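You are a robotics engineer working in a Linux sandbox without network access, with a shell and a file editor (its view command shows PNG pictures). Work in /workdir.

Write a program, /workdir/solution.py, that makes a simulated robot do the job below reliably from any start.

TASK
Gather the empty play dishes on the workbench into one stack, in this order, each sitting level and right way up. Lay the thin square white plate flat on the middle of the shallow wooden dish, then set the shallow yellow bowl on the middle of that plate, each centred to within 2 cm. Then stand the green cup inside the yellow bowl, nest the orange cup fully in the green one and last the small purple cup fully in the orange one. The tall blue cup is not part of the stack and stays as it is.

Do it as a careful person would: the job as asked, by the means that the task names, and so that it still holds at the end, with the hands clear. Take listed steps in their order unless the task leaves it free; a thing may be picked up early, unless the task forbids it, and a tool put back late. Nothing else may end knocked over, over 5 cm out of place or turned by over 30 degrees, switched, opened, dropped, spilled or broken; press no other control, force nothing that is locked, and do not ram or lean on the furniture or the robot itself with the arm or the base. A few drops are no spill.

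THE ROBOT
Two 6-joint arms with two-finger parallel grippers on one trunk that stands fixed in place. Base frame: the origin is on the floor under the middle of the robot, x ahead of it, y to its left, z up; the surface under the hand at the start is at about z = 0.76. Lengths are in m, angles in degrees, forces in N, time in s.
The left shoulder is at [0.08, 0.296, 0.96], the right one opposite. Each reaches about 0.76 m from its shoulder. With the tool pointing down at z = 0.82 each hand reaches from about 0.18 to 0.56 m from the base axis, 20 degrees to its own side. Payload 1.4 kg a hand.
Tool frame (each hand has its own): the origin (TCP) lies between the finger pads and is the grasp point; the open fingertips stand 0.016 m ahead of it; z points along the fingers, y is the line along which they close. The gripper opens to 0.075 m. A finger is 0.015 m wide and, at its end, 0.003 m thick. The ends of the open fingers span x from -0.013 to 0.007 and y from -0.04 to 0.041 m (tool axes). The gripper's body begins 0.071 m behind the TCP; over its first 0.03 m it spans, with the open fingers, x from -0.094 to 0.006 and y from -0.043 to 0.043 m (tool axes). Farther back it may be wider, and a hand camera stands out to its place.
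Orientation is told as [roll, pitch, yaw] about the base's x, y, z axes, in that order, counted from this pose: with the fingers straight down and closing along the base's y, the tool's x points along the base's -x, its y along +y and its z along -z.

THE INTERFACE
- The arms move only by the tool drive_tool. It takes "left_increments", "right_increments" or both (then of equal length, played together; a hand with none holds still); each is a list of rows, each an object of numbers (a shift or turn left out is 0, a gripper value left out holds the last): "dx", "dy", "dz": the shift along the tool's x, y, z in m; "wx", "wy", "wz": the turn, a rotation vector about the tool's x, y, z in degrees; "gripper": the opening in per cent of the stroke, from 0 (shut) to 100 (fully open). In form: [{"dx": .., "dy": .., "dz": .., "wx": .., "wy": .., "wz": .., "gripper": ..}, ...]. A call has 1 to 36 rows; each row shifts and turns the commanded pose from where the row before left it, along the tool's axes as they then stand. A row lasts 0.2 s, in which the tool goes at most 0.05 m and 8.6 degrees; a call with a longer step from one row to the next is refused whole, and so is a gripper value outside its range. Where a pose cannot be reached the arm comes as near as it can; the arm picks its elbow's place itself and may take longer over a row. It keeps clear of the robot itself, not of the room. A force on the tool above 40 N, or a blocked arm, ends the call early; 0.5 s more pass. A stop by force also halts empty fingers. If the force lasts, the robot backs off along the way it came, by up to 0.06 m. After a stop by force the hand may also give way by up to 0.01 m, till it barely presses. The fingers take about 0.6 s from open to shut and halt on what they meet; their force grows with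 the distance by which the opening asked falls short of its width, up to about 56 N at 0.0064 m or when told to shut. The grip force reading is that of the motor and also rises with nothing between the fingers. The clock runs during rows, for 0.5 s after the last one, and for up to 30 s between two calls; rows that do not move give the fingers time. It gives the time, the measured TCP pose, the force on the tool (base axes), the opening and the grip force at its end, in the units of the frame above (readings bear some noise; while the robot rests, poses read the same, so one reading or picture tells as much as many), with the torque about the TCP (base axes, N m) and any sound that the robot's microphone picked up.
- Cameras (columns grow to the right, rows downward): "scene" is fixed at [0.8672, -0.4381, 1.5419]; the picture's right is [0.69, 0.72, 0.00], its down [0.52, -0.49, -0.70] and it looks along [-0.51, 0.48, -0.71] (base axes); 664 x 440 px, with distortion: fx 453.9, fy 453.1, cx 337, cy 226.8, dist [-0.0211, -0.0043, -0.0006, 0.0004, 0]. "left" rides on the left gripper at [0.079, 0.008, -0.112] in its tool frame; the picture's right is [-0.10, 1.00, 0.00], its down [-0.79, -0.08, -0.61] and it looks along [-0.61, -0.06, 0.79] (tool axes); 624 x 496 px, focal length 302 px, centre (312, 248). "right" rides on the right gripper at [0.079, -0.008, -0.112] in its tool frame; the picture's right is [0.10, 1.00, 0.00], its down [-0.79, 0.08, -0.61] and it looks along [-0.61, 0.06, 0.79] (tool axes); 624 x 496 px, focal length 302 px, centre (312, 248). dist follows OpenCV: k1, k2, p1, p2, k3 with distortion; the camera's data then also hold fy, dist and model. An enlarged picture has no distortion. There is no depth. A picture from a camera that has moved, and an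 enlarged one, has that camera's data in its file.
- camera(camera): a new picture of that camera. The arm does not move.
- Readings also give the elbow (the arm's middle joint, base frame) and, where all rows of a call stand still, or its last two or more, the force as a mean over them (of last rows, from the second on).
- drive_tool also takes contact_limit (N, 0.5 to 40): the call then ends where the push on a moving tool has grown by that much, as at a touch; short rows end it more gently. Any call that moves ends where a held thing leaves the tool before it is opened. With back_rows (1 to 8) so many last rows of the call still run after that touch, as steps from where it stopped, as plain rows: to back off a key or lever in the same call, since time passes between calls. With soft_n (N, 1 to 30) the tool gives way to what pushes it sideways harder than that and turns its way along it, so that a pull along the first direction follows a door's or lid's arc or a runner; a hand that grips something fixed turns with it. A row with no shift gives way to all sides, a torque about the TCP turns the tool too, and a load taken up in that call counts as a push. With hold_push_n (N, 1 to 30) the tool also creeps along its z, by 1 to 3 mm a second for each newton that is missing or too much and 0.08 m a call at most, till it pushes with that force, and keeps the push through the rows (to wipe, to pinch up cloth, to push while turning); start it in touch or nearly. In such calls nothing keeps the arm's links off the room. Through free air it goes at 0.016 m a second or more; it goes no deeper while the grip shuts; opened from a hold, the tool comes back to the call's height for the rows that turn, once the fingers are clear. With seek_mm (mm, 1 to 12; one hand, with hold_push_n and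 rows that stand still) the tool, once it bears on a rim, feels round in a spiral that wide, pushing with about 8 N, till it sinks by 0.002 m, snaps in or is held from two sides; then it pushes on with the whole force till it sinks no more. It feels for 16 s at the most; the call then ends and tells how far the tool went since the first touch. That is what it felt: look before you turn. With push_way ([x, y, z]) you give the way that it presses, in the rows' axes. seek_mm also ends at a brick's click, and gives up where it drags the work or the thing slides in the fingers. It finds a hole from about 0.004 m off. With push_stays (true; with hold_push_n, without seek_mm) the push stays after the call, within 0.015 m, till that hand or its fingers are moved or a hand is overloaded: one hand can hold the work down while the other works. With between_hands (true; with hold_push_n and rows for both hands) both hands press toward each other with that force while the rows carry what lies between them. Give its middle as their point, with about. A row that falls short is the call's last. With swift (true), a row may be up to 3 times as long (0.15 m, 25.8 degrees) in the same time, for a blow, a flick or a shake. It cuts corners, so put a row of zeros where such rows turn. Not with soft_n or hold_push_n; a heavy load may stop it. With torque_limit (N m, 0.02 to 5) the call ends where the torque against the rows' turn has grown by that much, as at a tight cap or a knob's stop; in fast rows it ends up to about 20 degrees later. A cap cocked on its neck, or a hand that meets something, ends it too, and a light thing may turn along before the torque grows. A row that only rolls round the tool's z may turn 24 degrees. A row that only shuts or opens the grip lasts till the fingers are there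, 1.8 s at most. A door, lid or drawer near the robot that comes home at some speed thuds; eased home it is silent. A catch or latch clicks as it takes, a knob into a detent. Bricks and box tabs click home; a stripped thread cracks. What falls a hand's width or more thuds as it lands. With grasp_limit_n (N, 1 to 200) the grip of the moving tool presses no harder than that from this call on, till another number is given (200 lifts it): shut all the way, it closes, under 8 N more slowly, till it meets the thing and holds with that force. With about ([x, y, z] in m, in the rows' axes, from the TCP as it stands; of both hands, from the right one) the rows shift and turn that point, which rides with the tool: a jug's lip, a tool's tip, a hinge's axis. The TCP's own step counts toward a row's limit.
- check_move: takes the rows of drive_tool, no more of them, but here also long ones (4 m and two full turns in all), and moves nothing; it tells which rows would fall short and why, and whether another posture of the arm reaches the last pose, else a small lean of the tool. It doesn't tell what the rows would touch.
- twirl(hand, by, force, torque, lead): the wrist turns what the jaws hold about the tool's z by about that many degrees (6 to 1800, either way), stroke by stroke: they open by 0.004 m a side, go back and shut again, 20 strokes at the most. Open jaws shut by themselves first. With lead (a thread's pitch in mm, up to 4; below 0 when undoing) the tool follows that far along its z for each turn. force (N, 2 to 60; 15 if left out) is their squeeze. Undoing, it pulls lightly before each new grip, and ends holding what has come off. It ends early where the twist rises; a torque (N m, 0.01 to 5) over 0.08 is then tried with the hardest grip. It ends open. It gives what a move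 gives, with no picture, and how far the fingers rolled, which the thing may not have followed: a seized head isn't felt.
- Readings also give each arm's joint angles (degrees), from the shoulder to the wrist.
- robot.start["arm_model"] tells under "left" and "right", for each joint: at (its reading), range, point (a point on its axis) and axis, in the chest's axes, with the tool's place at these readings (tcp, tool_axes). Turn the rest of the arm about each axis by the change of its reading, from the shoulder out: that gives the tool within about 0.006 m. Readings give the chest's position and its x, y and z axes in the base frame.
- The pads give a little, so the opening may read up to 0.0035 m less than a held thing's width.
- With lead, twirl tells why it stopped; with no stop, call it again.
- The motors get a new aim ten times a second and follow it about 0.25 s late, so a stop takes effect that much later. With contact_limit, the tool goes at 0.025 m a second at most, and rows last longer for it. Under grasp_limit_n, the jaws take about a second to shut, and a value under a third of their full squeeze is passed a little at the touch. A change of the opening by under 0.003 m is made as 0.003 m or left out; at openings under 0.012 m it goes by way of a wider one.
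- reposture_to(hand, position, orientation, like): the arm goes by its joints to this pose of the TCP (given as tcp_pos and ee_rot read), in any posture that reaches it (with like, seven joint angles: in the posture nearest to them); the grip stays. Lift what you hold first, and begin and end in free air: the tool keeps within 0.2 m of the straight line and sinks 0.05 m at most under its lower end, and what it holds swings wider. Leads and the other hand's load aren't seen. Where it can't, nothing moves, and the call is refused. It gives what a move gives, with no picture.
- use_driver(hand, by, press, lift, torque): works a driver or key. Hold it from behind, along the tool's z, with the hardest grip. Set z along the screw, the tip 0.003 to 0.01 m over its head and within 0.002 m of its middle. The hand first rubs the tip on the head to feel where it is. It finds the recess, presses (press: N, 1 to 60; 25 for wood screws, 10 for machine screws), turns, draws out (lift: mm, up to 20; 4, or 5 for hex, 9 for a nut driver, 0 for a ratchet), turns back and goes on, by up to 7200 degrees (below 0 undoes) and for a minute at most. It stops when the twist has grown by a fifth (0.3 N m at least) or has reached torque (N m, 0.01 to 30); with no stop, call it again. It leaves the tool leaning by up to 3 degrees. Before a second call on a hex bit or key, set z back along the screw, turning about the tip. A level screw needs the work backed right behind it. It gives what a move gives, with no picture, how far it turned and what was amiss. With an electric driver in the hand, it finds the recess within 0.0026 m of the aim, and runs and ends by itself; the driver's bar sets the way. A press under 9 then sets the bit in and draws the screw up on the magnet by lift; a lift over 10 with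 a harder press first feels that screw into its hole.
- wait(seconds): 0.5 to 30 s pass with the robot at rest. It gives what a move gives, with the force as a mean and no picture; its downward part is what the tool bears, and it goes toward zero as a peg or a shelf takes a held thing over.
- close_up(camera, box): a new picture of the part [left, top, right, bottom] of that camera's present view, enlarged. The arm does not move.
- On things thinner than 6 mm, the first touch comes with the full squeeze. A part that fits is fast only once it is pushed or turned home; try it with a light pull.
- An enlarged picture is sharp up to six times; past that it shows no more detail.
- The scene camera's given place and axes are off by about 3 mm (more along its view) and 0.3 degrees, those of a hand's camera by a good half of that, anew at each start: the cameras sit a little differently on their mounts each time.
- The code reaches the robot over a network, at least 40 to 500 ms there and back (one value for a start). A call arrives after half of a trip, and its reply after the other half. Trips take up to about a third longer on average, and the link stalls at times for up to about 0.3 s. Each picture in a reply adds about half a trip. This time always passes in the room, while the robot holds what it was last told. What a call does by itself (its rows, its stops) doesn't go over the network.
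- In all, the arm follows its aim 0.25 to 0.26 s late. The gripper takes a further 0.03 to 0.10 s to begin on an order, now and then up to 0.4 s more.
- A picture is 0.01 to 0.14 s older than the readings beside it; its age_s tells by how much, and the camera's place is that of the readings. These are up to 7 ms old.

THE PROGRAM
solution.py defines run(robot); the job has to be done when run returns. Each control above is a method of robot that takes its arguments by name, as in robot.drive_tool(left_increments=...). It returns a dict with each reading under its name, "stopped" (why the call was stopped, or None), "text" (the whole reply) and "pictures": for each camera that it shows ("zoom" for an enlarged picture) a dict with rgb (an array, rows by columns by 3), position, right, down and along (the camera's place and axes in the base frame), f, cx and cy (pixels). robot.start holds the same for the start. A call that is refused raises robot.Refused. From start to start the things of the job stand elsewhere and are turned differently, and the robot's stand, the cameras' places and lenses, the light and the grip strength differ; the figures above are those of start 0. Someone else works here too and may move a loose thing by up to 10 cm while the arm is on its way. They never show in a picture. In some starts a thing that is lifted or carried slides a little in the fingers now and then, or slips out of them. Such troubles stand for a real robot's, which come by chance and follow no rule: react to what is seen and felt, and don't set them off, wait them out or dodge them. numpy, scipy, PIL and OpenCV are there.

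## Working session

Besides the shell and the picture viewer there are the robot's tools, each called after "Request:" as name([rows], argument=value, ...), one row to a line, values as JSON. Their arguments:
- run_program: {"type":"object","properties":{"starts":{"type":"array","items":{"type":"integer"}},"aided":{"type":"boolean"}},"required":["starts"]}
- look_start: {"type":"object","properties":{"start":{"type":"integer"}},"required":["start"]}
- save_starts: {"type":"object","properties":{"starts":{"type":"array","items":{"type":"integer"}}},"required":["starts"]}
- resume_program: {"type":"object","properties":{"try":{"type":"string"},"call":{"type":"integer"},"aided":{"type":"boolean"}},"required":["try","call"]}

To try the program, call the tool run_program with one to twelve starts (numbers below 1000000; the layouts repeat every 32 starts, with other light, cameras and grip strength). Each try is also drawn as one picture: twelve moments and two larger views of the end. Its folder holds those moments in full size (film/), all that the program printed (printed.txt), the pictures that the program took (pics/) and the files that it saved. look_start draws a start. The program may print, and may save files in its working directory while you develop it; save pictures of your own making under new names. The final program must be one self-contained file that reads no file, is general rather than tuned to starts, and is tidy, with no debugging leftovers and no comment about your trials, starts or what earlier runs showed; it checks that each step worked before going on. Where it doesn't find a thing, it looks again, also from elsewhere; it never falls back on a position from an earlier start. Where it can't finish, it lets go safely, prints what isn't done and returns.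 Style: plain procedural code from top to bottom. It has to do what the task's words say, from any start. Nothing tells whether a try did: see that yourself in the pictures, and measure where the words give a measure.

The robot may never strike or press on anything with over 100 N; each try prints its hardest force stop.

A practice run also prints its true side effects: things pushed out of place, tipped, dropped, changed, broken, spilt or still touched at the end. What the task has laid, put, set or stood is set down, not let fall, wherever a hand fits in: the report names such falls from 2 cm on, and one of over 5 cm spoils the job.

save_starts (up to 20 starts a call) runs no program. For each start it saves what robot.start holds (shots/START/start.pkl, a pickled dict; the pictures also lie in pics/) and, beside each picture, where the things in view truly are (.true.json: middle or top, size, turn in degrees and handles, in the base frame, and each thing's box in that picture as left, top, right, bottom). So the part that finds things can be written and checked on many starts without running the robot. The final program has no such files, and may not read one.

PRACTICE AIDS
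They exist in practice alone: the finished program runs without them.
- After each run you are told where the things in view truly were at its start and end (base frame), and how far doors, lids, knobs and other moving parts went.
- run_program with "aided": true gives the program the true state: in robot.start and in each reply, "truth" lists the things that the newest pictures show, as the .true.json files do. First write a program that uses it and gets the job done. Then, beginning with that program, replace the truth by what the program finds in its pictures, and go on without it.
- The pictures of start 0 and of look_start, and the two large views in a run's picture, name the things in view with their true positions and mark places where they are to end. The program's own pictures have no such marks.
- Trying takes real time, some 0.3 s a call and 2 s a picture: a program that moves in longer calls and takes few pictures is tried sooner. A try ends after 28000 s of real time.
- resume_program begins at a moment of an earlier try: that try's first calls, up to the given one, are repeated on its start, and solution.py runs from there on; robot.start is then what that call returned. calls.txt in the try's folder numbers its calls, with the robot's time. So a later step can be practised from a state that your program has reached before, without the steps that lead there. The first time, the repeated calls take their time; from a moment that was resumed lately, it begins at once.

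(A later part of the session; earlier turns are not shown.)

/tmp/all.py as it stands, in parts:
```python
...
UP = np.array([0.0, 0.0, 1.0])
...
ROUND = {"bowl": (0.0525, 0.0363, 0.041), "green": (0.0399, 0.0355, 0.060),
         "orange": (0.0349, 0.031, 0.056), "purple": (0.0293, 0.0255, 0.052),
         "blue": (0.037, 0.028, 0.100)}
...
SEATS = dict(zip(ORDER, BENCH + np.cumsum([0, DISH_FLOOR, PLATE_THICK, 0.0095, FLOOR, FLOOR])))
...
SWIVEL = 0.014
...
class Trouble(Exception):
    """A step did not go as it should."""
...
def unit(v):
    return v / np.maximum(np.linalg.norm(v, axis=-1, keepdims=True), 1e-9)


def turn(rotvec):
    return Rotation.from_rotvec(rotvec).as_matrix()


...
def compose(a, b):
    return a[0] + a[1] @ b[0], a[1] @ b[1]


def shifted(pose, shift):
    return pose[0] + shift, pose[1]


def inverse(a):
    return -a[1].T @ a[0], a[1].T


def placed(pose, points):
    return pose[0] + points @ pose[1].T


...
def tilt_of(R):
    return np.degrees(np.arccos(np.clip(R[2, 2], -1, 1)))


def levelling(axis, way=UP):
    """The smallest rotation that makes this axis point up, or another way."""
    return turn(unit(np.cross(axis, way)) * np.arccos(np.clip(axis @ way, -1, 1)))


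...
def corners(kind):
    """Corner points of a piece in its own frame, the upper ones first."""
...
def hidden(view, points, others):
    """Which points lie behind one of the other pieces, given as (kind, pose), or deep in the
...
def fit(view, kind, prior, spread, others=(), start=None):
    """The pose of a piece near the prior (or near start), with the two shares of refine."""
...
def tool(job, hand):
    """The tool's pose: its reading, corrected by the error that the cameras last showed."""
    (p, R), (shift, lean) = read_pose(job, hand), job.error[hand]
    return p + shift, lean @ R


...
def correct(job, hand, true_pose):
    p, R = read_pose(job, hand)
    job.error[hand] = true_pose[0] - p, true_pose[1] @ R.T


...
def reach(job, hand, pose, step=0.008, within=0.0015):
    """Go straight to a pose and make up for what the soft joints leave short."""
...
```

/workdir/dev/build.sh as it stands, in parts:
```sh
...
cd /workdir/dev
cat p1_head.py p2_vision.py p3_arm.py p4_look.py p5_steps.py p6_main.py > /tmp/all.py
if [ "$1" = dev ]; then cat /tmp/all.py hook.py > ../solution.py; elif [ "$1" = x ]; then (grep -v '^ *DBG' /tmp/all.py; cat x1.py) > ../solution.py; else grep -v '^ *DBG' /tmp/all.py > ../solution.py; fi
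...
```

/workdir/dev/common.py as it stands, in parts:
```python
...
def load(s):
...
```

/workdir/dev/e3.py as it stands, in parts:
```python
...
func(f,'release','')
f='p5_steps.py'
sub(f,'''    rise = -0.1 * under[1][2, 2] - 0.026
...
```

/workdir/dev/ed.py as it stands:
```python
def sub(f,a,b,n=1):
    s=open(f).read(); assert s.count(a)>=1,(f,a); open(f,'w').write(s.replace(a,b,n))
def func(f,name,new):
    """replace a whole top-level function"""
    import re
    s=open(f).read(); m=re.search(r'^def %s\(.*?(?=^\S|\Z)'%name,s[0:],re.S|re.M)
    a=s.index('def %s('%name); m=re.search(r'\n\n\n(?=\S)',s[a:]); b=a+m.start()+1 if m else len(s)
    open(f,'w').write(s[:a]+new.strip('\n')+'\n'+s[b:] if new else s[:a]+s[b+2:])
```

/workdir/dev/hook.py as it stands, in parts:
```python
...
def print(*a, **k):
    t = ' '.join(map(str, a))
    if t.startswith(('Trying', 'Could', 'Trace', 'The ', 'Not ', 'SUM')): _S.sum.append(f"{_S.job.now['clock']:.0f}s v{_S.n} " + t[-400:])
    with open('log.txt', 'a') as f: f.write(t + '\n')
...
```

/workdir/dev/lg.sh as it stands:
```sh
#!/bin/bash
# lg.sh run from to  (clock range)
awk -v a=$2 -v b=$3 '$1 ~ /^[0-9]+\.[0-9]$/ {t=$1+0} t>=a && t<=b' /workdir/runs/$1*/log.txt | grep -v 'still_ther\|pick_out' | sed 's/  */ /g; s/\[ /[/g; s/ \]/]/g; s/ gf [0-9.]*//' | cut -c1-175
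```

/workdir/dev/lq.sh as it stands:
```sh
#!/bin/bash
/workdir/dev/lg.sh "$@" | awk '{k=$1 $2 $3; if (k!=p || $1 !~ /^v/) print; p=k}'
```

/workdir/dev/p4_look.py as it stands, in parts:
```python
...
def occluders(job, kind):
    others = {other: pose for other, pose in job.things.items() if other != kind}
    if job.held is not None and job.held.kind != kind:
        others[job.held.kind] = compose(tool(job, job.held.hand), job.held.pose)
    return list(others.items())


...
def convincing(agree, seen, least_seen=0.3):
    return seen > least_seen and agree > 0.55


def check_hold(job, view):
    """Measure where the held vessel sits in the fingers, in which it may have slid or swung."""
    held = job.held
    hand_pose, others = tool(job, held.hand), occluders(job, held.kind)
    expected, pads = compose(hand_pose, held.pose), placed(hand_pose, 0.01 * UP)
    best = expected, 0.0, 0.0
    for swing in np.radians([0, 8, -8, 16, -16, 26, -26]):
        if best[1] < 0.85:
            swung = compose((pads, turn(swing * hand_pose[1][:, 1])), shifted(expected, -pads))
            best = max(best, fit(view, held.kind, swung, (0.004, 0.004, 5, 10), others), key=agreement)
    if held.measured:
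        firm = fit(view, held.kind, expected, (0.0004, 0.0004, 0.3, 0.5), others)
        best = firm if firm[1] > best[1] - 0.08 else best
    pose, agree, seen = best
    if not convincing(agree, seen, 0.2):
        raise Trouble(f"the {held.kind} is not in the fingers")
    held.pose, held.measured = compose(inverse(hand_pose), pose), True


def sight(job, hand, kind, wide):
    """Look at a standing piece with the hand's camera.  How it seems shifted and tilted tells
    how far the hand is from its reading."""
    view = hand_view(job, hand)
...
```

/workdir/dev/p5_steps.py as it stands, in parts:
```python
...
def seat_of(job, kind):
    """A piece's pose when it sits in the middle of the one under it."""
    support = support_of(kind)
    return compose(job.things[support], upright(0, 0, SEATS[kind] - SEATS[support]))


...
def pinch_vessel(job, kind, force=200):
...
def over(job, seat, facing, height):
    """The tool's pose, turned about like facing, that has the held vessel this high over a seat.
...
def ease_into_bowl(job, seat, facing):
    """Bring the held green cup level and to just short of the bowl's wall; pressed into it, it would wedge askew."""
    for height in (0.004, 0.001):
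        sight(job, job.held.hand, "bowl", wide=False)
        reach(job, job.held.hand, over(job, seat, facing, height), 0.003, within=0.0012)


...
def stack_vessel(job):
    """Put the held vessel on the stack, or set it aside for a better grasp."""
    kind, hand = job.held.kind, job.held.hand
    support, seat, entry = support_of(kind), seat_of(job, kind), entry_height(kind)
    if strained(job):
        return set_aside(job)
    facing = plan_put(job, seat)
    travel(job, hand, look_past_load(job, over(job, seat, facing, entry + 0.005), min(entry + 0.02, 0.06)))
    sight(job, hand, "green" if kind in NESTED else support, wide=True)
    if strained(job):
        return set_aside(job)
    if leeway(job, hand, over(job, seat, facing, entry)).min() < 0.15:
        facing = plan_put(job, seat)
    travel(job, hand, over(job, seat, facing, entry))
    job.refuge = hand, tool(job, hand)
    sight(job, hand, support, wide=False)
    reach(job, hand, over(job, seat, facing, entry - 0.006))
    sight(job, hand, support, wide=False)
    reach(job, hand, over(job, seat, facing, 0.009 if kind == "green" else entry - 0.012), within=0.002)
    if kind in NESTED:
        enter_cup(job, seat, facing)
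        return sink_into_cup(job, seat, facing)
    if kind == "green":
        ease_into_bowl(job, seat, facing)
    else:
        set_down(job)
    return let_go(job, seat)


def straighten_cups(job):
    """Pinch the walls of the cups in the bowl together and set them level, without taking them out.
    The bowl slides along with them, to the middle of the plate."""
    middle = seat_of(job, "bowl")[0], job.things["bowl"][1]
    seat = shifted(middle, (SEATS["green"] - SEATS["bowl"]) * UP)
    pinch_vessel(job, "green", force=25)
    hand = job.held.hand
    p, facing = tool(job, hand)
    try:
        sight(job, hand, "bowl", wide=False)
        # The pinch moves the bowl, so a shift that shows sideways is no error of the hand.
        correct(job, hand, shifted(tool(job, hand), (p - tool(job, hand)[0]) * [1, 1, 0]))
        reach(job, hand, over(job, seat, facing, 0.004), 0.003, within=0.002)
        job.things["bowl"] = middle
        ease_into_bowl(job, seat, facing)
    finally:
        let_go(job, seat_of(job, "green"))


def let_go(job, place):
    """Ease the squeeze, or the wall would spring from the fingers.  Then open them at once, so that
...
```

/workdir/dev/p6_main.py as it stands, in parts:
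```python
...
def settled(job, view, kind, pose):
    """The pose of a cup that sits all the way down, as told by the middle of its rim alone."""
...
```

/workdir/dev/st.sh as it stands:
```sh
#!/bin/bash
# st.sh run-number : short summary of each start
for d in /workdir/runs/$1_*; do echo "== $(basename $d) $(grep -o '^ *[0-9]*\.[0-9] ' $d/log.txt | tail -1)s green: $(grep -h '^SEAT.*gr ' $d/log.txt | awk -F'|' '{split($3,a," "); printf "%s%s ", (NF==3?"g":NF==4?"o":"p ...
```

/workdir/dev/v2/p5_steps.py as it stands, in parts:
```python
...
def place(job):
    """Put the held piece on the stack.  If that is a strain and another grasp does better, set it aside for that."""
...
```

```bash
cd /workdir/dev; ./lq.sh 044_start13 380 425 | cut -c1-200
```

```text
 380.1 pinch_vessel:grip r rows 5 at [575.9 -153.6 832.1] miss [0.5 0.3 0.6] F [3.5 1. 0.3] open 4.1 q [22 42 91 10 -31 50] 
 v056 check_hold green a 0.80 s 0.51 dp [-0.6 2.5 0.] dr [1.7 0.4 10.8] | true [602. -118. 807.] tilt 7 err [-0.2 -3.5 0.8]
 v056 sight bowl a 0.91 s 0.78 dp [0. 1.8 1.] dr [-0.6 -1.1 10.] | true [603. -116. 788.] tilt 0 err [0.4 -3.7 1.5]
 error right [-0.3 -5.8 3.3] [-1.2 -0.7 0.5]
 385.7 ease_into_bowl:reach r rows 18 at [578.4 -150.5 843.1] miss [1.9 -0.3 3.8] F [3.9 0.4 4.3] open 4.1 q [27 41 98 -6 -44 42] 
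 387.1 ease_into_bowl:reach r rows 3 at [578. -150.2 844.5] miss [1.5 -0. 5.2] F [3. 1.2 5.2] open 4.1 q [27 42 98 -6 -45 42] 
 388.5 ease_into_bowl:reach r rows 3 at [578.2 -149.1 844.4] miss [1.7 1.1 5.1] F [0.8 -0.2 6.9] open 4.1 q [27 42 98 -7 -45 42] 
 390.0 ease_into_bowl:reach r rows 3 at [578.1 -148.9 844.3] miss [1.6 1.3 5.] F [-2.2 -2.4 8.] open 4.1 q [27 41 98 -7 -44 42] 
 391.4 ease_into_bowl:reach r rows 3 at [578.3 -149.4 843.7] miss [1.8 0.8 4.4] F [-2.6 -2.5 8.5] open 4.1 q [27 41 98 -7 -44 43] 
 v057 check_hold green a 0.90 s 0.46 dp [0.6 0.5 0.3] dr [-0.8 -0.5 -3.] | true [606. -115. 822.] tilt 16 err [0.1 -4.6 -5.3]
 v057 sight bowl a 0.85 s 0.61 dp [-1.6 -2.5 -2.9] dr [-0.1 0.5 -3.] | true [603. -119. 788.] tilt 0 err [-0.7 -5.2 -2.4]
 error right [0.6 -3.3 5.9] [-1.1 -1.2 0.5]
 394.0 ease_into_bowl:reach r rows 5 at [579.2 -148.2 845.4] miss [2.7 2. 9.] F [-3.6 -2.4 11.9] open 4.1 q [27 41 98 -7 -44 43] 
 395.8 ease_into_bowl:reach r rows 5 at [580.1 -148.3 845.3] miss [3.6 1.9 8.9] F [-5.1 -3.2 13.5] open 4.1 q [27 42 98 -7 -44 43] 
 397.6 ease_into_bowl:reach r rows 5 at [580.9 -148. 844.7] miss [4.4 2.2 8.3] F [-2.7 -1.7 16.7] open 4.1 q [27 42 98 -7 -44 43] 
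 399.4 ease_into_bowl:reach r rows 5 at [581.4 -148.1 844.4] miss [4.9 2.1 8.] F [-1.6 -2. 18.] open 4.1 q [27 42 98 -7 -44 43] 
 401.2 ease_into_bowl:reach r rows 5 at [583.8 -149.8 844.8] miss [7.3 0.4 8.4] F [-0.9 -3.2 18.2] open 4.1 q [26 42 99 -9 -44 43] 
 403.1 straighten_cups:let_go r rows 2 at [589. -149.3 853.3] miss [12.5 0.9 16.9] F [1.4 0.4 3.7] open 30.0 q [26 42 98 -10 -44 43] clock: 403.1 left_tcp_pos: [0.2784, 0.5365
Trying again: the right arm was stopped: stopped in row 2 (right hand): the arm was blocked (hand on something outside); the commanded pose is now the measured one.
 408.1 back_off:drive r rows 8 at [572.4 -151. 869.4] miss [-3. 2.9 -2.] F [-0.5 0.5 -2.6] open 30.0 q [23 38 89 17 -32 50] 
 416.1 park:travel r rows 36 at [323.2 -521.8 1055.1] miss [36.9 4.5 -13.7] F [0.2 0.6 -1.7] open 30.0 q [-39 4 86 66 -2 5] 
 417.9 park:travel r rows 5 at [287.1 -528.3 1066.8] miss [0.8 -2. -2.] F [1.3 -0.4 -1.8] open 30.0 q [-45 1 85 70 0 1] 
 v061 measure green a 0.97 s 0.71 dp [0.1 0.4 -0.2] dr [-1.1 -2.3 8.7] | true [607. -118. 807.] tilt 2 err [2.6 -5.5 0.3]
SEAT pl 6/5mm 0.0/0d | bo 9/9mm 0.0/0d | gr 1/1mm 3.3/2d
```

```bash
cd /workdir/dev; cat > t31.py <<'E'
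import sys,pickle,glob,collections
for f in ('p1_head',): exec(open(f'/workdir/dev/{f}.py').read())
np.set_printoptions(precision=1,suppress=True)
rows=[]
for run in sorted(sum([glob.glob(f'/workdir/runs/{a}_*') for a in sys.argv[1:]],[])):
    try: log=pickle.load(open(run+'/fits.pkl','rb'))
    except Exception: continue
    by=collections.defaultdict(list)
    for e in log: by[e['n']].append(e)
    for n,es in by.items():
        g=[e for e in es if e['by']=='check_hold' and e['kind']=='green']; b=[e for e in es if e['by']=='sight' and e['kind']=='bowl']
        if not g or len(b)!=1 or 'green' not in g[0]['T'] or g[0]['T']['green']['centre'][2]>0.8185: continue
        free=[e for e in g if e['spread'][0]>0.001]; firm=[e for e in g if e['spread'][0]<0.001]
        best=max(free,key=lambda e:e['result'][1])
        if firm and firm[0]['result'][1]>best['result'][1]-0.08: best=firm[0]
        p,R=compose(inverse(b[0]['result'][0]),best['result'][0])
        rim=p+0.06*R[:,2]; sw=p+SWIVEL*R[:,2]
        ax=unit(rim-sw*[0,0,1]); t2=np.degrees(np.arccos(ax[2]))
        T=g[0]['T']['green']; el=np.degrees(np.arcsin(unit(best['pos']-placed(best['result'][0],0.06*UP))@best['result'][0][1][:,2]))
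        rows.append((T['tilt'],tilt_of(R),t2,np.hypot(*sw[:2])*1000,T['centre'][2],el))
        if abs(T['tilt']-tilt_of(R))>2.5 or np.hypot(*sw[:2])>0.004: print(run[-12:],n,f"true {T['tilt']} direct {tilt_of(R):.1f} constr {t2:.1f} foot off {np.hypot(*sw[:2])*1000:.1f} z {T['centre'][2]} est z {(sw[2]-SWIVEL-0.0095)*1000:.1f} elev {el:.0f} a {best['result'][1]:.2f}")
r=np.array(rows); print(len(r))
for lo,hi in ((0,0.8105),(0.8105,0.82)):
  for e0,e1 in ((-90,12),(12,25),(25,90)):
    m=(r[:,4]>lo)&(r[:,4]<=hi)&(r[:,5]>e0)&(r[:,5]<=e1)
    if m.any(): print(lo,e0,m.sum(),'direct',np.sqrt(np.mean((r[m,0]-r[m,1])**2)).round(1),'constr',np.sqrt(np.mean((r[m,0]-r[m,2])**2)).round(1),'foot',np.median(r[m,3]).round(1))
E
python3 t31.py 03[5-9] 044
```

```text
/038_start28 36 true 5 direct 0.4 constr 0.9 foot off 1.0 z 0.815 est z 5.4 elev 48 a 0.96
/039_start35 35 true 1 direct 20.2 constr 8.7 foot off 9.7 z 0.812 est z 4.1 elev -9 a 0.80
/039_start61 59 true 3 direct 5.4 constr 0.5 foot off 4.6 z 0.81 est z 4.4 elev -1 a 0.91
/039_start61 65 true 8 direct 2.0 constr 5.4 foot off 3.0 z 0.807 est z 3.5 elev -2 a 0.84
/044_start13 49 true 1 direct 9.9 constr 5.7 foot off 3.9 z 0.818 est z 10.5 elev -5 a 0.90
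/044_start13 50 true 10 direct 0.3 constr 0.6 foot off 0.7 z 0.815 est z 5.4 elev -5 a 0.89
/044_start13 56 true 7 direct 14.5 constr 8.1 foot off 7.3 z 0.807 est z -2.3 elev -7 a 0.88
044_start221 47 true 1 direct 9.2 constr 2.1 foot off 6.1 z 0.809 est z 0.8 elev -6 a 0.80
044_start221 70 true 1 direct 4.9 constr 3.4 foot off 1.6 z 0.807 est z -0.2 elev -2 a 0.97
044_start221 71 true 5 direct 0.6 constr 1.3 foot off 1.5 z 0.814 est z 5.9 elev -2 a 0.92
044_start221 77 true 5 direct 5.1 constr 8.4 foot off 4.2 z 0.806 est z -1.2 elev 3 a 0.69
044_start221 84 true 5 direct 2.1 constr 5.8 foot off 3.1 z 0.806 est z 0.6 elev -1 a 0.83
044_start238 38 true 3 direct 0.3 constr 1.7 foot off 1.5 z 0.811 est z 3.6 elev 56 a 0.94
83
0 -90 21 direct 3.1 constr 1.9 foot 1.5
0 12 13 direct 0.7 constr 0.9 foot 1.1
0 25 12 direct 0.8 constr 1.6 foot 1.2
0.8105 -90 24 direct 4.9 constr 3.1 foot 1.6
0.8105 12 5 direct 0.7 constr 2.3 foot 2.0
0.8105 25 8 direct 2.2 constr 1.6 foot 1.7
```

```bash
cd /workdir/dev; cat > /tmp/e.py <<'E'
exec(open('/workdir/dev/ed.py').read())
func('p4_look.py','check_hold','''def check_hold(job, view):
    """Measure where the held vessel sits in the fingers, in which it may have slid or swung.
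    A swing cannot be told from a rim that is seen edge-on while the foot is out of sight."""
    held = job.held
    hand_pose, others = tool(job, held.hand), occluders(job, held.kind)
    expected, pads = compose(hand_pose, held.pose), placed(hand_pose, 0.01 * UP)
    rim, foot = np.split(placed(expected, corners(held.kind)), 2)
    blind = unit(view["pos"] - rim.mean(0))[2] < 0.25 and hidden(view, foot, others).mean() > 0.7
    spread = 0.004, 0.004, 0.7 if blind and held.measured else 5, 10
    best = expected, 0.0, 0.0
    for swing in np.radians([0] if blind else [0, 8, -8, 16, -16, 26, -26]):
        if best[1] < 0.85:
            swung = compose((pads, turn(swing * hand_pose[1][:, 1])), shifted(expected, -pads))
            best = max(best, fit(view, held.kind, swung, spread, others), key=agreement)
    if held.measured:
        firm = fit(view, held.kind, expected, (0.0004, 0.0004, 0.3, 0.5), others)
        best = firm if firm[1] > best[1] - 0.08 else best
    pose, agree, seen = best
    if not convincing(agree, seen, 0.2):
        raise Trouble(f"the {held.kind} is not in the fingers")
    held.pose, held.measured = compose(inverse(hand_pose), pose), True
''')
sub('p5_steps.py','''        sight(job, hand, "bowl", wide=False)
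        # The pinch moves''','''        view = sight(job, hand, "bowl", wide=False)
        cup = settled(job, view, "green", compose(tool(job, hand), job.held.pose))
        job.held.pose = compose(inverse(tool(job, hand)), cup)
        # The pinch moves''')
E
python3 /tmp/e.py; sed -n '/^def sight/,/^def plausible/p' p4_look.py | tail -8
```

```text
    if not sure or np.linalg.norm(pose[0] - known[0]) > 0.04:
        raise Trouble(f"the {kind} is not where it was")
    if kind in ROUND:
        job.things[kind] = known = known[0], levelling(pose[1][:, 2], known[1][:, 2]) @ pose[1]
    correct(job, hand, compose(known, compose(inverse(pose), tool(job, hand))))


def plausible(view, kind, pose):
```

```bash
cd /workdir/dev; cat > /tmp/e.py <<'E'
exec(open('/workdir/dev/ed.py').read())
func('p5_steps.py','straighten_cups','''def swivelled(job, pose, rim):
    """The green cup's pose when its foot rests in the bowl and the middle of its rim is at this place."""
    axis = unit(rim - placed(seat_of(job, "green"), SWIVEL * UP))
    return rim - ROUND["green"][2] * axis, levelling(pose[1][:, 2], axis) @ pose[1]


def straighten_cups(job):
    """Pinch the walls of the cups in the bowl together and set them level, without taking them out.
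    The bowl slides along with them, to the middle of the plate."""
    middle = seat_of(job, "bowl")[0], job.things["bowl"][1]
    seat = shifted(middle, (SEATS["green"] - SEATS["bowl"]) * UP)
    pinch_vessel(job, "green", force=25)
    held, hand = job.held, job.held.hand
    try:
        sight(job, hand, "bowl", wide=False)
        cup = compose(tool(job, hand), held.pose)
        held.pose = compose(inverse(tool(job, hand)), swivelled(job, cup, placed(cup, ROUND["green"][2] * UP)))
        # The pinch moves the bowl, so a shift that shows sideways is no error of the hand.
        correct(job, hand, shifted(tool(job, hand), (held.taken[0] - tool(job, hand)[0]) * [1, 1, 0]))
        reach(job, hand, over(job, seat, held.taken[1], 0.004), 0.003, within=0.002)
        job.things["bowl"] = middle
        ease_into_bowl(job, seat, held.taken[1])
    finally:
        let_go(job, seat_of(job, "green"))
''')
sub('p6_main.py','''    if kind == "green":
        axis = unit(rim - p - SWIVEL * axis)
''','''    if kind == "green":
        return swivelled(job, pose, rim)
''')
E
python3 /tmp/e.py; ./build.sh dev
```

```text
1620 ../solution.py
```

Request:
run_program(starts=[104,105,13,221,200,2,246,229], aided=true)

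```text
start 104: the program ran to its end; ended at 518 s after 251 calls; force stops 0; side effects: none; picture: runs/048_start104/film.png
truly, at the start (base frame, m): art tile middle [0.6, -0.2, 0.862], turned 90.0 degrees; coin dish middle [0.534, 0.059, 0.766], turned 13.0 degrees; bubble trough middle [0.598, 0.389, 0.781], turned -162.0 degrees; big nesting cup middle [0.442, 0.508, 0.79], turned -49.0 degrees; bubble cup top [0.598, 0.389, 0.764], turned -162.0 degrees; middle nesting cup middle [0.452, 0.352, 0.788], turned -173.0 degrees; nest cup top [0.442, 0.508, 0.764], turned -49.0 degrees; small nesting cup middle [0.543, 0.273, 0.786], turned 90.0 degrees; nest cup top [0.452, 0.352, 0.764], turned -173.0 degrees; plastic cup middle [0.6, -0.2, 0.81], turned 90.0 degrees; rechargeable cell middle [0.697, -0.295, 0.791], turned -90.0 degrees; cell tester test button middle [0.71, -0.2, 0.789], slid to -0.0 (shut 0.0, open 0.003); rechargeable cell middle [0.739, -0.295, 0.791], turned -90.0 degrees; circuit board contact flap middle [0.76, -0.402, 0.83], turned to -0.0 degrees (shut 0.0, open 115.0); cell rack middle [0.76, -0.295, 0.769], turned -90.0 degrees; cell tester middle [0.75, -0.2, 0.798], turned -90.0 degrees
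truly, at the end (base frame, m): art tile middle [0.541, 0.064, 0.766], turned 93.0 degrees; coin dish middle [0.534, 0.059, 0.766], turned 13.0 degrees; bubble trough middle [0.536, 0.067, 0.789], turned 171.0 degrees; big nesting cup middle [0.537, 0.067, 0.807], turned -53.0 degrees; bubble cup top [0.536, 0.067, 0.772], turned 171.0 degrees; middle nesting cup middle [0.537, 0.068, 0.809], turned -132.0 degrees; nest cup top [0.536, 0.067, 0.781], turned -53.0 degrees; small nesting cup middle [0.537, 0.067, 0.811], turned 84.0 degrees; nest cup top [0.537, 0.068, 0.785], turned -132.0 degrees
truly, parts that move: cell tester test button slides from 0 (shut) to 3 (open) mm: -0 at the start, -0 to -0 on the way, -0 at the end; circuit board contact flap turns from 0 (shut) to 115 (open) degrees: -0 at the start, -0 to -0 on the way, -0 at the end; disc polisher crank turns from 0 (shut) to 360 (open) degrees: 0 at the start, 0 to 0 on the way, 0 at the end; cell tester contact flap turns from 0 (shut) to 115 (open) degrees: -0 at the start, -0 to -0 on the way, -0 at the end; disc polisher lid turns from 0 (shut) to 100 (open) degrees: -0 at the start, -0 to -0 on the way, -0 at the end; toy safe number button slides from 0 (shut) to 3 (open) mm: -0 at the start, -0 to -0 on the way, -0 at the end; orange bench drawer slides from 0 (shut) to 400 (open) mm: 0 at the start, 0 to 0 on the way, 0 at the end
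46s v16 Trying again: the plate is not where it was.
466s v75 Trying again: the green is not where it was.
517s v83 The stack is complete.

start 105: the program ran to its end; ended at 377 s after 205 calls; force stops 0; side effects: none; picture: runs/048_start105/film.png
truly, at the start (base frame, m): art tile middle [0.55, -0.25, 0.862], turned 90.0 degrees; coin dish middle [0.53, -0.009, 0.766], turned 162.0 degrees; bubble trough middle [0.554, 0.225, 0.781], turned 170.0 degrees; big nesting cup middle [0.428, 0.395, 0.79], turned -7.0 degrees; bubble cup top [0.554, 0.225, 0.764], turned 170.0 degrees; middle nesting cup middle [0.392, 0.166, 0.788], turned 35.0 degrees; nest cup top [0.428, 0.395, 0.764], turned -7.0 degrees; small nesting cup middle [0.367, 0.296, 0.786], turned -4.0 degrees; nest cup top [0.392, 0.166, 0.764], turned 35.0 degrees; plastic cup middle [0.55, -0.25, 0.81], turned 90.0 degrees; rechargeable cell middle [0.647, -0.345, 0.791], turned -90.0 degrees; game disc middle [0.69, 0.276, 0.791], turned -90.0 degrees
truly, at the end (base frame, m): art tile middle [0.533, -0.023, 0.766], turned 77.0 degrees; coin dish middle [0.53, -0.009, 0.766], turned 162.0 degrees; bubble trough middle [0.532, -0.022, 0.789], turned 143.0 degrees; big nesting cup middle [0.532, -0.022, 0.807], turned 44.0 degrees; bubble cup top [0.532, -0.022, 0.772], turned 143.0 degrees; middle nesting cup middle [0.532, -0.024, 0.809], turned 118.0 degrees; nest cup top [0.532, -0.021, 0.781], turned 44.0 degrees; small nesting cup middle [0.533, -0.025, 0.81], turned -118.0 degrees; nest cup top [0.532, -0.023, 0.784], turned 118.0 degrees
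truly, parts that move: disc polisher lid turns from 0 (shut) to 100 (open) degrees: -0 at the start, -0 to -0 on the way, -0 at the end; disc polisher crank turns from 0 (shut) to 360 (open) degrees: 0 at the start, 0 to 0 on the way, 0 at the end; counting coin bank reset button slides from 0 (shut) to 3 (open) mm: -0 at the start, -0 to -0 on the way, -0 at the end; toy safe number button slides from 0 (shut) to 3 (open) mm: -0 at the start, -0 to -0 on the way, -0 at the end; cell tester test button slides from 0 (shut) to 3 (open) mm: -0 at the start, -0 to -0 on the way, -0 at the end; cell tester contact flap turns from 0 (shut) to 115 (open) degrees: -0 at the start, -0 to -0 on the way, -0 at the end; orange bench drawer slides from 0 (shut) to 400 (open) mm: 0 at the start, 0 to 0 on the way, 0 at the end
106s v22 Trying again: the bowl is not where it was.
376s v65 The stack is complete.

start 13: the program ran to its end; ended at 478 s after 243 calls; force stops 0; side effects: none; picture: runs/048_start13/film.png
truly, at the start (base frame, m): art tile middle [0.6, -0.3, 0.862], turned 90.0 degrees; coin dish middle [0.595, -0.114, 0.766], turned 1.0 degrees; bubble trough middle [0.6, 0.189, 0.781], turned 90.0 degrees; big nesting cup middle [0.499, 0.367, 0.79], turned 66.0 degrees; bubble cup top [0.6, 0.189, 0.764], turned 90.0 degrees; middle nesting cup middle [0.427, -0.051, 0.788], turned -120.0 degrees; nest cup top [0.499, 0.367, 0.764], turned 66.0 degrees; small nesting cup middle [0.5, 0.075, 0.786], turned 51.0 degrees; nest cup top [0.427, -0.051, 0.764], turned -120.0 degrees; plastic cup middle [0.6, -0.3, 0.81], turned 90.0 degrees
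truly, at the end (base frame, m): art tile middle [0.597, -0.119, 0.766], turned -168.0 degrees; coin dish middle [0.595, -0.114, 0.766], turned 1.0 degrees; bubble trough middle [0.595, -0.124, 0.789], turned 49.0 degrees; big nesting cup middle [0.595, -0.123, 0.807], turned 10.0 degrees; middle nesting cup middle [0.596, -0.124, 0.809], turned -68.0 degrees; small nesting cup middle [0.596, -0.123, 0.811], turned 20.0 degrees
truly, parts that move: cell tester test button slides from 0 (shut) to 3 (open) mm: -0 at the start, -0 to -0 on the way, -0 at the end; disc polisher crank turns from 0 (shut) to 360 (open) degrees: 0 at the start, 0 to 0 on the way, 0 at the end; cell tester contact flap turns from 0 (shut) to 115 (open) degrees: -0 at the start, -0 to -0 on the way, -0 at the end; disc polisher lid turns from 0 (shut) to 100 (open) degrees: -0 at the start, -0 to -0 on the way, -0 at the end; orange bench drawer slides from 0 (shut) to 400 (open) mm: 0 at the start, 0 to 0 on the way, 0 at the end; toy safe number button slides from 0 (shut) to 3 (open) mm: -0 at the start, -0 to -0 on the way, -0 at the end
400s v59 Trying again: the green is not in the fingers.
477s v71 The stack is complete.

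start 221: the program ran to its end; ended at 389 s after 233 calls; force stops 0; side effects: none; picture: runs/048_start221/film.png
truly, at the start (base frame, m): art tile middle [0.6, -0.2, 0.862], turned 90.0 degrees; coin dish middle [0.633, -0.042, 0.766], turned -62.0 degrees; bubble trough middle [0.661, 0.323, 0.781], turned 0.0 degrees; big nesting cup middle [0.466, 0.274, 0.79], turned 54.0 degrees; bubble cup top [0.661, 0.323, 0.764], turned 0.0 degrees; middle nesting cup middle [0.426, -0.017, 0.788], turned -35.0 degrees; nest cup top [0.466, 0.274, 0.764], turned 54.0 degrees; small nesting cup middle [0.406, 0.155, 0.786], turned 95.0 degrees; nest cup top [0.426, -0.017, 0.764], turned -35.0 degrees; plastic cup middle [0.6, -0.2, 0.81], turned 90.0 degrees
truly, at the end (base frame, m): art tile middle [0.63, -0.036, 0.766], turned 108.0 degrees; coin dish middle [0.633, -0.041, 0.766], turned -62.0 degrees; bubble trough middle [0.629, -0.038, 0.789], turned -10.0 degrees; big nesting cup middle [0.63, -0.038, 0.807], turned 100.0 degrees; bubble cup top [0.629, -0.038, 0.772], turned -10.0 degrees; middle nesting cup middle [0.631, -0.039, 0.809], turned 18.0 degrees; nest cup top [0.628, -0.037, 0.781], turned 100.0 degrees; small nesting cup middle [0.632, -0.04, 0.81], turned 90.0 degrees; nest cup top [0.629, -0.038, 0.784], turned 18.0 degrees
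truly, parts that move: disc polisher lid turns from 0 (shut) to 100 (open) degrees: -0 at the start, -0 to -0 on the way, -0 at the end; disc polisher crank turns from 0 (shut) to 360 (open) degrees: 0 at the start, 0 to 0 on the way, 0 at the end; counting coin bank reset button slides from 0 (shut) to 3 (open) mm: -0 at the start, -0 to -0 on the way, -0 at the end; cell tester test button slides from 0 (shut) to 3 (open) mm: -0 at the start, -0 to -0 on the way, -0 at the end; cell tester contact flap turns from 0 (shut) to 115 (open) degrees: -0 at the start, -0 to -0 on the way, -0 at the end; orange bench drawer slides from 0 (shut) to 400 (open) mm: 0 at the start, 0 to 0 on the way, 0 at the end; toy safe number button slides from 0 (shut) to 3 (open) mm: -0 at the start, -0 to -0 on the way, -0 at the end; toy safe door turns from 0 (shut) to 110 (open) degrees: 0 at the start, 0 to 0 on the way, 0 at the end
389s v70 The stack is complete.

start 200: the program ran to its end; ended at 446 s after 238 calls; force stops 0; side effects: none; picture: runs/048_start200/film.png
truly, at the start (base frame, m): art tile middle [0.6, -0.2, 0.862], turned 90.0 degrees; coin dish middle [0.534, 0.059, 0.766], turned 13.0 degrees; bubble trough middle [0.598, 0.389, 0.781], turned -162.0 degrees; big nesting cup middle [0.442, 0.508, 0.79], turned -49.0 degrees; bubble cup top [0.598, 0.389, 0.764], turned -162.0 degrees; middle nesting cup middle [0.452, 0.352, 0.788], turned -173.0 degrees; small nesting cup middle [0.543, 0.273, 0.786], turned 90.0 degrees; nest cup top [0.452, 0.352, 0.764], turned -173.0 degrees; plastic cup middle [0.6, -0.2, 0.81], turned 90.0 degrees; rechargeable cell middle [0.697, -0.295, 0.791], turned -90.0 degrees; cell tester test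 button middle [0.71, -0.2, 0.789], slid to -0.0 (shut 0.0, open 0.003); rechargeable cell middle [0.739, -0.295, 0.791], turned -90.0 degrees; circuit board contact flap middle [0.76, -0.402, 0.83], turned to -0.0 degrees (shut 0.0, open 115.0); cell rack middle [0.76, -0.295, 0.769], turned -90.0 degrees; cell tester middle [0.75, -0.2, 0.798], turned -90.0 degrees; rechargeable cell middle [0.781, -0.295, 0.791], turned -90.0 degrees
truly, at the end (base frame, m): art tile middle [0.538, 0.057, 0.766], turned 92.0 degrees; coin dish middle [0.534, 0.059, 0.766], turned 12.0 degrees; bubble trough middle [0.535, 0.056, 0.789], turned 157.0 degrees; big nesting cup middle [0.535, 0.056, 0.807], turned -151.0 degrees; bubble cup top [0.535, 0.056, 0.772], turned 157.0 degrees; middle nesting cup middle [0.534, 0.056, 0.809], turned 94.0 degrees; nest cup top [0.535, 0.056, 0.781], turned -151.0 degrees; small nesting cup middle [0.534, 0.055, 0.811], turned 82.0 degrees; nest cup top [0.534, 0.056, 0.785], turned 94.0 degrees
truly, parts that move: cell tester test button slides from 0 (shut) to 3 (open) mm: -0 at the start, -0 to -0 on the way, -0 at the end; circuit board contact flap turns from 0 (shut) to 115 (open) degrees: -0 at the start, -0 to -0 on the way, -0 at the end; cell tester contact flap turns from 0 (shut) to 115 (open) degrees: -0 at the start, -0 to -0 on the way, -0 at the end; disc polisher crank turns from 0 (shut) to 360 (open) degrees: 0 at the start, 0 to 0 on the way, 0 at the end; disc polisher lid turns from 0 (shut) to 100 (open) degrees: -0 at the start, -0 to -0 on the way, -0 at the end; orange bench drawer slides from 0 (shut) to 400 (open) mm: 0 at the start, 0 to 0 on the way, 0 at the end; toy safe number button slides from 0 (shut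) to 3 (open) mm: -0 at the start, -0 to -0 on the way, -0 at the end; toy safe door turns from 0 (shut) to 110 (open) degrees: 0 at the start, 0 to 0 on the way, 0 at the end
95s v22 Trying again: the bowl is not where it was.
174s v35 Trying again: the green is not where it was.
394s v71 Trying again: the green is not where it was.
445s v79 The stack is complete.

start 2: the program ran to its end; ended at 389 s after 216 calls; force stops 0; side effects: none; picture: runs/048_start2/film.png
truly, at the start (base frame, m): art tile middle [0.5, -0.25, 0.862], turned 90.0 degrees; coin dish middle [0.469, 0.018, 0.766], turned 118.0 degrees; bubble trough middle [0.495, 0.2, 0.781], turned 5.0 degrees; big nesting cup middle [0.465, 0.405, 0.79], turned -143.0 degrees; bubble cup top [0.495, 0.2, 0.764], turned 5.0 degrees; middle nesting cup middle [0.314, 0.071, 0.788], turned 68.0 degrees; nest cup top [0.465, 0.405, 0.764], turned -143.0 degrees; small nesting cup middle [0.345, 0.2, 0.786], turned -86.0 degrees; nest cup top [0.314, 0.071, 0.764], turned 68.0 degrees; plastic cup middle [0.5, -0.25, 0.81], turned 90.0 degrees; rechargeable cell middle [0.597, -0.345, 0.791], turned -90.0 degrees; game disc middle [0.64, 0.207, 0.791], turned -90.0 degrees; rechargeable cell middle [0.639, -0.345, 0.791], turned -90.0 degrees; cell tester test button middle [0.61, -0.25, 0.789], slid to -0.0 (shut 0.0, open 0.003); disc stand middle [0.64, 0.207, 0.778], turned 90.0 degrees; cell rack middle [0.66, -0.345, 0.769], turned -90.0 degrees
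truly, at the end (base frame, m): art tile middle [0.475, 0.006, 0.766], turned 121.0 degrees; coin dish middle [0.469, 0.018, 0.766], turned 118.0 degrees; bubble trough middle [0.473, 0.01, 0.789], turned 57.0 degrees; big nesting cup middle [0.473, 0.01, 0.807], turned 155.0 degrees; bubble cup top [0.473, 0.01, 0.772], turned 57.0 degrees; middle nesting cup middle [0.473, 0.012, 0.809], turned -176.0 degrees; nest cup top [0.474, 0.01, 0.781], turned 155.0 degrees; small nesting cup middle [0.472, 0.012, 0.811], turned 102.0 degrees; plastic cup middle [0.502, -0.252, 0.81], turned 90.0 degrees; circuit board contact flap middle [0.66, -0.452, 0.83], turned to -0.0 degrees (shut 0.0, open 115.0); rechargeable cell middle [0.597, -0.345, 0.791], turned -90.0 degrees
truly, parts that move: cell tester test button slides from 0 (shut) to 3 (open) mm: -0 at the start, -0 to -0 on the way, -0 at the end; disc polisher lid turns from 0 (shut) to 100 (open) degrees: -0 at the start, -0 to -0 on the way, -0 at the end; disc polisher crank turns from 0 (shut) to 360 (open) degrees: 0 at the start, 0 to 0 on the way, 0 at the end; counting coin bank reset button slides from 0 (shut) to 3 (open) mm: -0 at the start, -0 to -0 on the way, -0 at the end; cell tester contact flap turns from 0 (shut) to 115 (open) degrees: -0 at the start, -0 to -0 on the way, -0 at the end; orange bench drawer slides from 0 (shut) to 400 (open) mm: 0 at the start, 0 to 0 on the way, 0 at the end; toy safe number button slides from 0 (shut) to 3 (open) mm: -0 at the start, -0 to -0 on the way, -0 at the end; circuit board contact flap turns from 0 (shut) to 115 (open) degrees: -0 at the start, -0 to -0 on the way, -0 at the end
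93s v19 Trying again: the bowl is not where it was.
389s v70 The stack is complete.

start 246: the program ran to its end; ended at 308 s after 184 calls; force stops 0; side effects: none; picture: runs/048_start246/film.png
truly, at the start (base frame, m): art tile middle [0.6, -0.25, 0.862], turned 90.0 degrees; coin dish middle [0.567, -0.017, 0.766], turned -55.0 degrees; bubble trough middle [0.601, 0.148, 0.781], turned 3.0 degrees; big nesting cup middle [0.466, 0.285, 0.79], turned -68.0 degrees; bubble cup top [0.601, 0.148, 0.764], turned 3.0 degrees; middle nesting cup middle [0.43, 0.033, 0.788], turned 90.0 degrees; small nesting cup middle [0.499, 0.153, 0.786], turned 173.0 degrees; nest cup top [0.43, 0.033, 0.764], turned 90.0 degrees; plastic cup middle [0.6, -0.25, 0.81], turned 90.0 degrees
truly, at the end (base frame, m): art tile middle [0.565, -0.019, 0.766], turned 32.0 degrees; coin dish middle [0.567, -0.017, 0.766], turned -56.0 degrees; bubble trough middle [0.569, -0.017, 0.789], turned 3.0 degrees; big nesting cup middle [0.569, -0.017, 0.806], turned -174.0 degrees; bubble cup top [0.569, -0.017, 0.772], turned 3.0 degrees; middle nesting cup middle [0.569, -0.015, 0.808], turned 36.0 degrees; nest cup top [0.57, -0.018, 0.78], turned -174.0 degrees; small nesting cup middle [0.569, -0.016, 0.81], turned -148.0 degrees; nest cup top [0.57, -0.016, 0.784], turned 36.0 degrees
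truly, parts that move: cell tester test button slides from 0 (shut) to 3 (open) mm: -0 at the start, -0 to -0 on the way, -0 at the end; circuit board contact flap turns from 0 (shut) to 115 (open) degrees: -0 at the start, -0 to -0 on the way, -0 at the end; cell tester contact flap turns from 0 (shut) to 115 (open) degrees: -0 at the start, -0 to -0 on the way, -0 at the end; disc polisher lid turns from 0 (shut) to 100 (open) degrees: -0 at the start, -0 to -0 on the way, -0 at the end; disc polisher crank turns from 0 (shut) to 360 (open) degrees: 0 at the start, 0 to 0 on the way, 0 at the end; orange bench drawer slides from 0 (shut) to 400 (open) mm: 0 at the start, 0 to 0 on the way, 0 at the end; toy safe number button slides from 0 (shut) to 3 (open) mm: -0 at the start, -0 to -0 on the way, -0 at the end; counting coin bank reset button slides from 0 (shut) to 3 (open) mm: -0 at the start, -0 to -0 on the way, -0 at the end
308s v57 The stack is complete.

start 229: the program ran to its end; ended at 442 s after 246 calls; force stops 0; side effects: none; picture: runs/048_start229/film.png
truly, at the start (base frame, m): art tile middle [0.6, -0.25, 0.862], turned 90.0 degrees; coin dish middle [0.552, 0.117, 0.766], turned 8.0 degrees; bubble trough middle [0.565, 0.394, 0.781], turned -78.0 degrees; big nesting cup middle [0.433, 0.398, 0.79], turned -66.0 degrees; bubble cup top [0.565, 0.394, 0.764], turned -78.0 degrees; middle nesting cup middle [0.412, 0.178, 0.788], turned 12.0 degrees; nest cup top [0.433, 0.398, 0.764], turned -66.0 degrees; small nesting cup middle [0.489, 0.279, 0.786], turned 23.0 degrees; nest cup top [0.412, 0.178, 0.764], turned 12.0 degrees; plastic cup middle [0.6, -0.25, 0.81], turned 90.0 degrees; rechargeable cell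 middle [0.697, -0.345, 0.791], turned -90.0 degrees; cell tester test button middle [0.71, -0.25, 0.789], slid to -0.0 (shut 0.0, open 0.003); rechargeable cell middle [0.739, -0.345, 0.791], turned -90.0 degrees; cell tester middle [0.75, -0.25, 0.798], turned -90.0 degrees; cell rack middle [0.76, -0.345, 0.769], turned -90.0 degrees; rechargeable cell middle [0.781, -0.345, 0.791], turned -90.0 degrees
truly, at the end (base frame, m): art tile middle [0.557, 0.115, 0.766], turned -162.0 degrees; coin dish middle [0.552, 0.117, 0.766], turned 8.0 degrees; bubble trough middle [0.557, 0.119, 0.789], turned -84.0 degrees; big nesting cup middle [0.556, 0.119, 0.807], turned -10.0 degrees; bubble cup top [0.557, 0.119, 0.772], turned -84.0 degrees; middle nesting cup middle [0.555, 0.119, 0.809], turned 98.0 degrees; nest cup top [0.557, 0.119, 0.781], turned -10.0 degrees; small nesting cup middle [0.555, 0.118, 0.811], turned 70.0 degrees; nest cup top [0.555, 0.119, 0.785], turned 98.0 degrees
truly, parts that move: cell tester test button slides from 0 (shut) to 3 (open) mm: -0 at the start, -0 to -0 on the way, -0 at the end; cell tester contact flap turns from 0 (shut) to 115 (open) degrees: -0 at the start, -0 to -0 on the way, -0 at the end; disc polisher crank turns from 0 (shut) to 360 (open) degrees: 0 at the start, 0 to 0 on the way, 0 at the end; disc polisher lid turns from 0 (shut) to 100 (open) degrees: -0 at the start, -0 to -0 on the way, -0 at the end; orange bench drawer slides from 0 (shut) to 400 (open) mm: 0 at the start, 0 to 0 on the way, 0 at the end; circuit board contact flap turns from 0 (shut) to 115 (open) degrees: -0 at the start, -0 to -0 on the way, -0 at the end; toy safe number button slides from 0 (shut) to 3 (open) mm: -0 at the start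, -0 to -0 on the way, -0 at the end; counting coin bank reset button slides from 0 (shut) to 3 (open) mm: -0 at the start, -0 to -0 on the way, -0 at the end
442s v73 The stack is complete.
```

```bash
cd /workdir/dev; ./st.sh 048; python3 t27.py 048; cat fails.py | head -30; python3 fails.py 048
```

```text
== 048_start104  517.0 s green: g2.8/3d o5.6/5d o1.4/1d o1.5/1d p1.4/1d 
pl 10/9mm 0.0/0d | bo 5/6mm 0.0/0d | gr 0/1mm 1.4/1d | or 1/1mm 1.4/1d z0 | pu 1/1mm 1.4/1d z0
== 048_start105  376.1 s green: g2.7/2d o2.8/2d p3.2/3d 
pl 12/14mm 0.0/0d | bo 2/1mm 0.0/0d | gr 1/0mm 3.2/3d | or 1/2mm 3.2/3d z0 | pu 2/1mm 3.2/3d z0
== 048_start13  476.7 s green: g2.6/2d o4.6/5d o3.0/3d p3.0/3d 
pl 5/5mm 0.0/0d | bo 5/5mm 0.0/0d | gr 1/1mm 3.0/3d | or 1/1mm 3.0/3d z0 | pu 2/1mm 3.0/3d z0
== 048_start2  388.9 s green: g1.8/1d o3.6/3d o2.0/1d p1.7/1d 
pl 10/13mm 0.0/0d | bo 0/4mm 0.0/0d | gr 0/0mm 1.7/1d | or 1/2mm 1.7/1d z-0 | pu 2/1mm 1.7/1d z0
== 048_start200  445.1 s green: g3.5/4d o4.0/4d o2.2/1d o2.3/1d p2.1/1d 
pl 7/4mm 0.0/0d | bo 5/3mm 0.0/0d | gr 1/0mm 2.1/1d | or 1/1mm 2.1/1d z0 | pu 1/1mm 2.1/1d z0
== 048_start221  389.0 s green: g6.3/6d g1.7/2d o2.5/3d p2.9/3d 
pl 7/6mm 0.0/0d | bo 1/2mm 0.0/0d | gr 1/1mm 2.9/3d | or 1/1mm 2.9/3d z0 | pu 2/1mm 2.9/3d z-0
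== 048_start229  441.8 s green: g4.5/4d g1.6/1d o4.9/5d o0.9/1d p1.1/1d 
pl 6/5mm 0.0/0d | bo 3/4mm 0.0/0d | gr 0/1mm 1.1/1d | or 1/1mm 1.1/1d z0 | pu 1/1mm 1.1/1d z-0
== 048_start246  307.9 s green: g3.0/3d o2.8/3d p3.3/3d 
pl 2/3mm 0.0/0d | bo 5/4mm 0.0/0d | gr 1/0mm 3.3/3d | or 1/2mm 3.3/3d z-0 | pu 1/1mm 3.3/3d z0
 048_start104 slope 47 final ahead   7.3 tohand   2.8 |  8| yaw -15.3 | watch err ahead   0.8 tohand  -2.2 z  -1.4 | est err 2
 048_start105 slope 61 final ahead  10.1 tohand  -4.3 | 11| yaw -10.3 | watch err ahead  -4.4 tohand   8.4 z -17.8 | est err 0
 /048_start13 slope 39 final ahead   2.3 tohand   4.9 |  5| yaw -16.1 | watch err ahead   1.3 tohand  -2.0 z  -1.6 | est err 0
 s/048_start2 slope 61 final ahead  12.5 tohand  -1.1 | 13| yaw  -6.7 | watch err ahead  -2.1 tohand  -1.4 z  -1.2 | est err 0
 048_start200 slope 48 final ahead   3.2 tohand   3.1 |  4| yaw -17.0 | watch err ahead  -1.8 tohand   0.1 z  -0.4 | est err 2
 048_start221 slope 55 final ahead   0.2 tohand   5.8 |  6| yaw -14.7 | watch err ahead   0.1 tohand  -0.0 z  -1.1 | est err 1
 048_start229 slope 47 final ahead   4.9 tohand   2.3 |  5| yaw -15.2 | watch err ahead   0.4 tohand  -1.9 z  -1.1 | est err 0
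 048_start246 slope 40 final ahead  -2.8 tohand  -0.2 |  3| yaw  -8.0 | watch err ahead   1.1 tohand   0.6 z  -1.3 | est err 0
[  4.7   1.7 -12.9] [4.8 3.1 3.7]
import sys,re
exec(open('/workdir/dev/show.py').read().split("if __name__")[0])
tiles=[]
for run in sorted(sum((glob.glob(f'/workdir/runs/{a}*') for a in sys.argv[1:]),[])):
    log=pickle.load(open(run+'/fits.pkl','rb')); seen=0
    for l in open(run+'/printed.txt'):
        m=re.search(r'v(\d+) Trying again: (the \w+ is not (where|in the f|seen).*)',l)
        if not m: continue
        n=int(m.group(1)); es=[e for e in log if e['n']==n]
        v=rebuild(run,es[0]); img=canvas(v,n); s=''
        for k in set(e['kind'] for e in es):
            e=max([e for e in es if e['kind']==k],key=lambda e:e['result'][1]); draw(v,k,e['result'][0],img,e['others']); s+=f" {k} a{e['result'][1]:.2f} s{e['result'][2]:.2f} d{np.linalg.norm(e['result'][0][0]-e['prior'][0])*1000:.0f}"
        cv2.putText(img,run.split('start')[1]+s,(5,img.shape[0]-10),0,0.6,(255,255,0),2)
        print(run[-12:],n,m.group(2),s); tiles.append(img[:420] if 0 else img)
save(tiles[:9])
048_start104 16 the plate is not where it was.  plate a0.50 s0.80 d19
048_start104 75 the green is not where it was.  purple a0.96 s0.81 d1 green a0.93 s0.23 d12
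048_start105 22 the bowl is not where it was.  bowl a0.05 s0.90 d11
/048_start13 59 the green is not in the fingers.  green a0.55 s0.48 d2
s/048_start2 19 the bowl is not where it was.  bowl a0.05 s0.91 d1
048_start200 22 the bowl is not where it was.  bowl a0.02 s0.91 d1
048_start200 35 the green is not where it was.  green a0.94 s0.96 d41
048_start200 71 the green is not where it was.  purple a0.93 s0.82 d1 green a0.84 s0.21 d12
```

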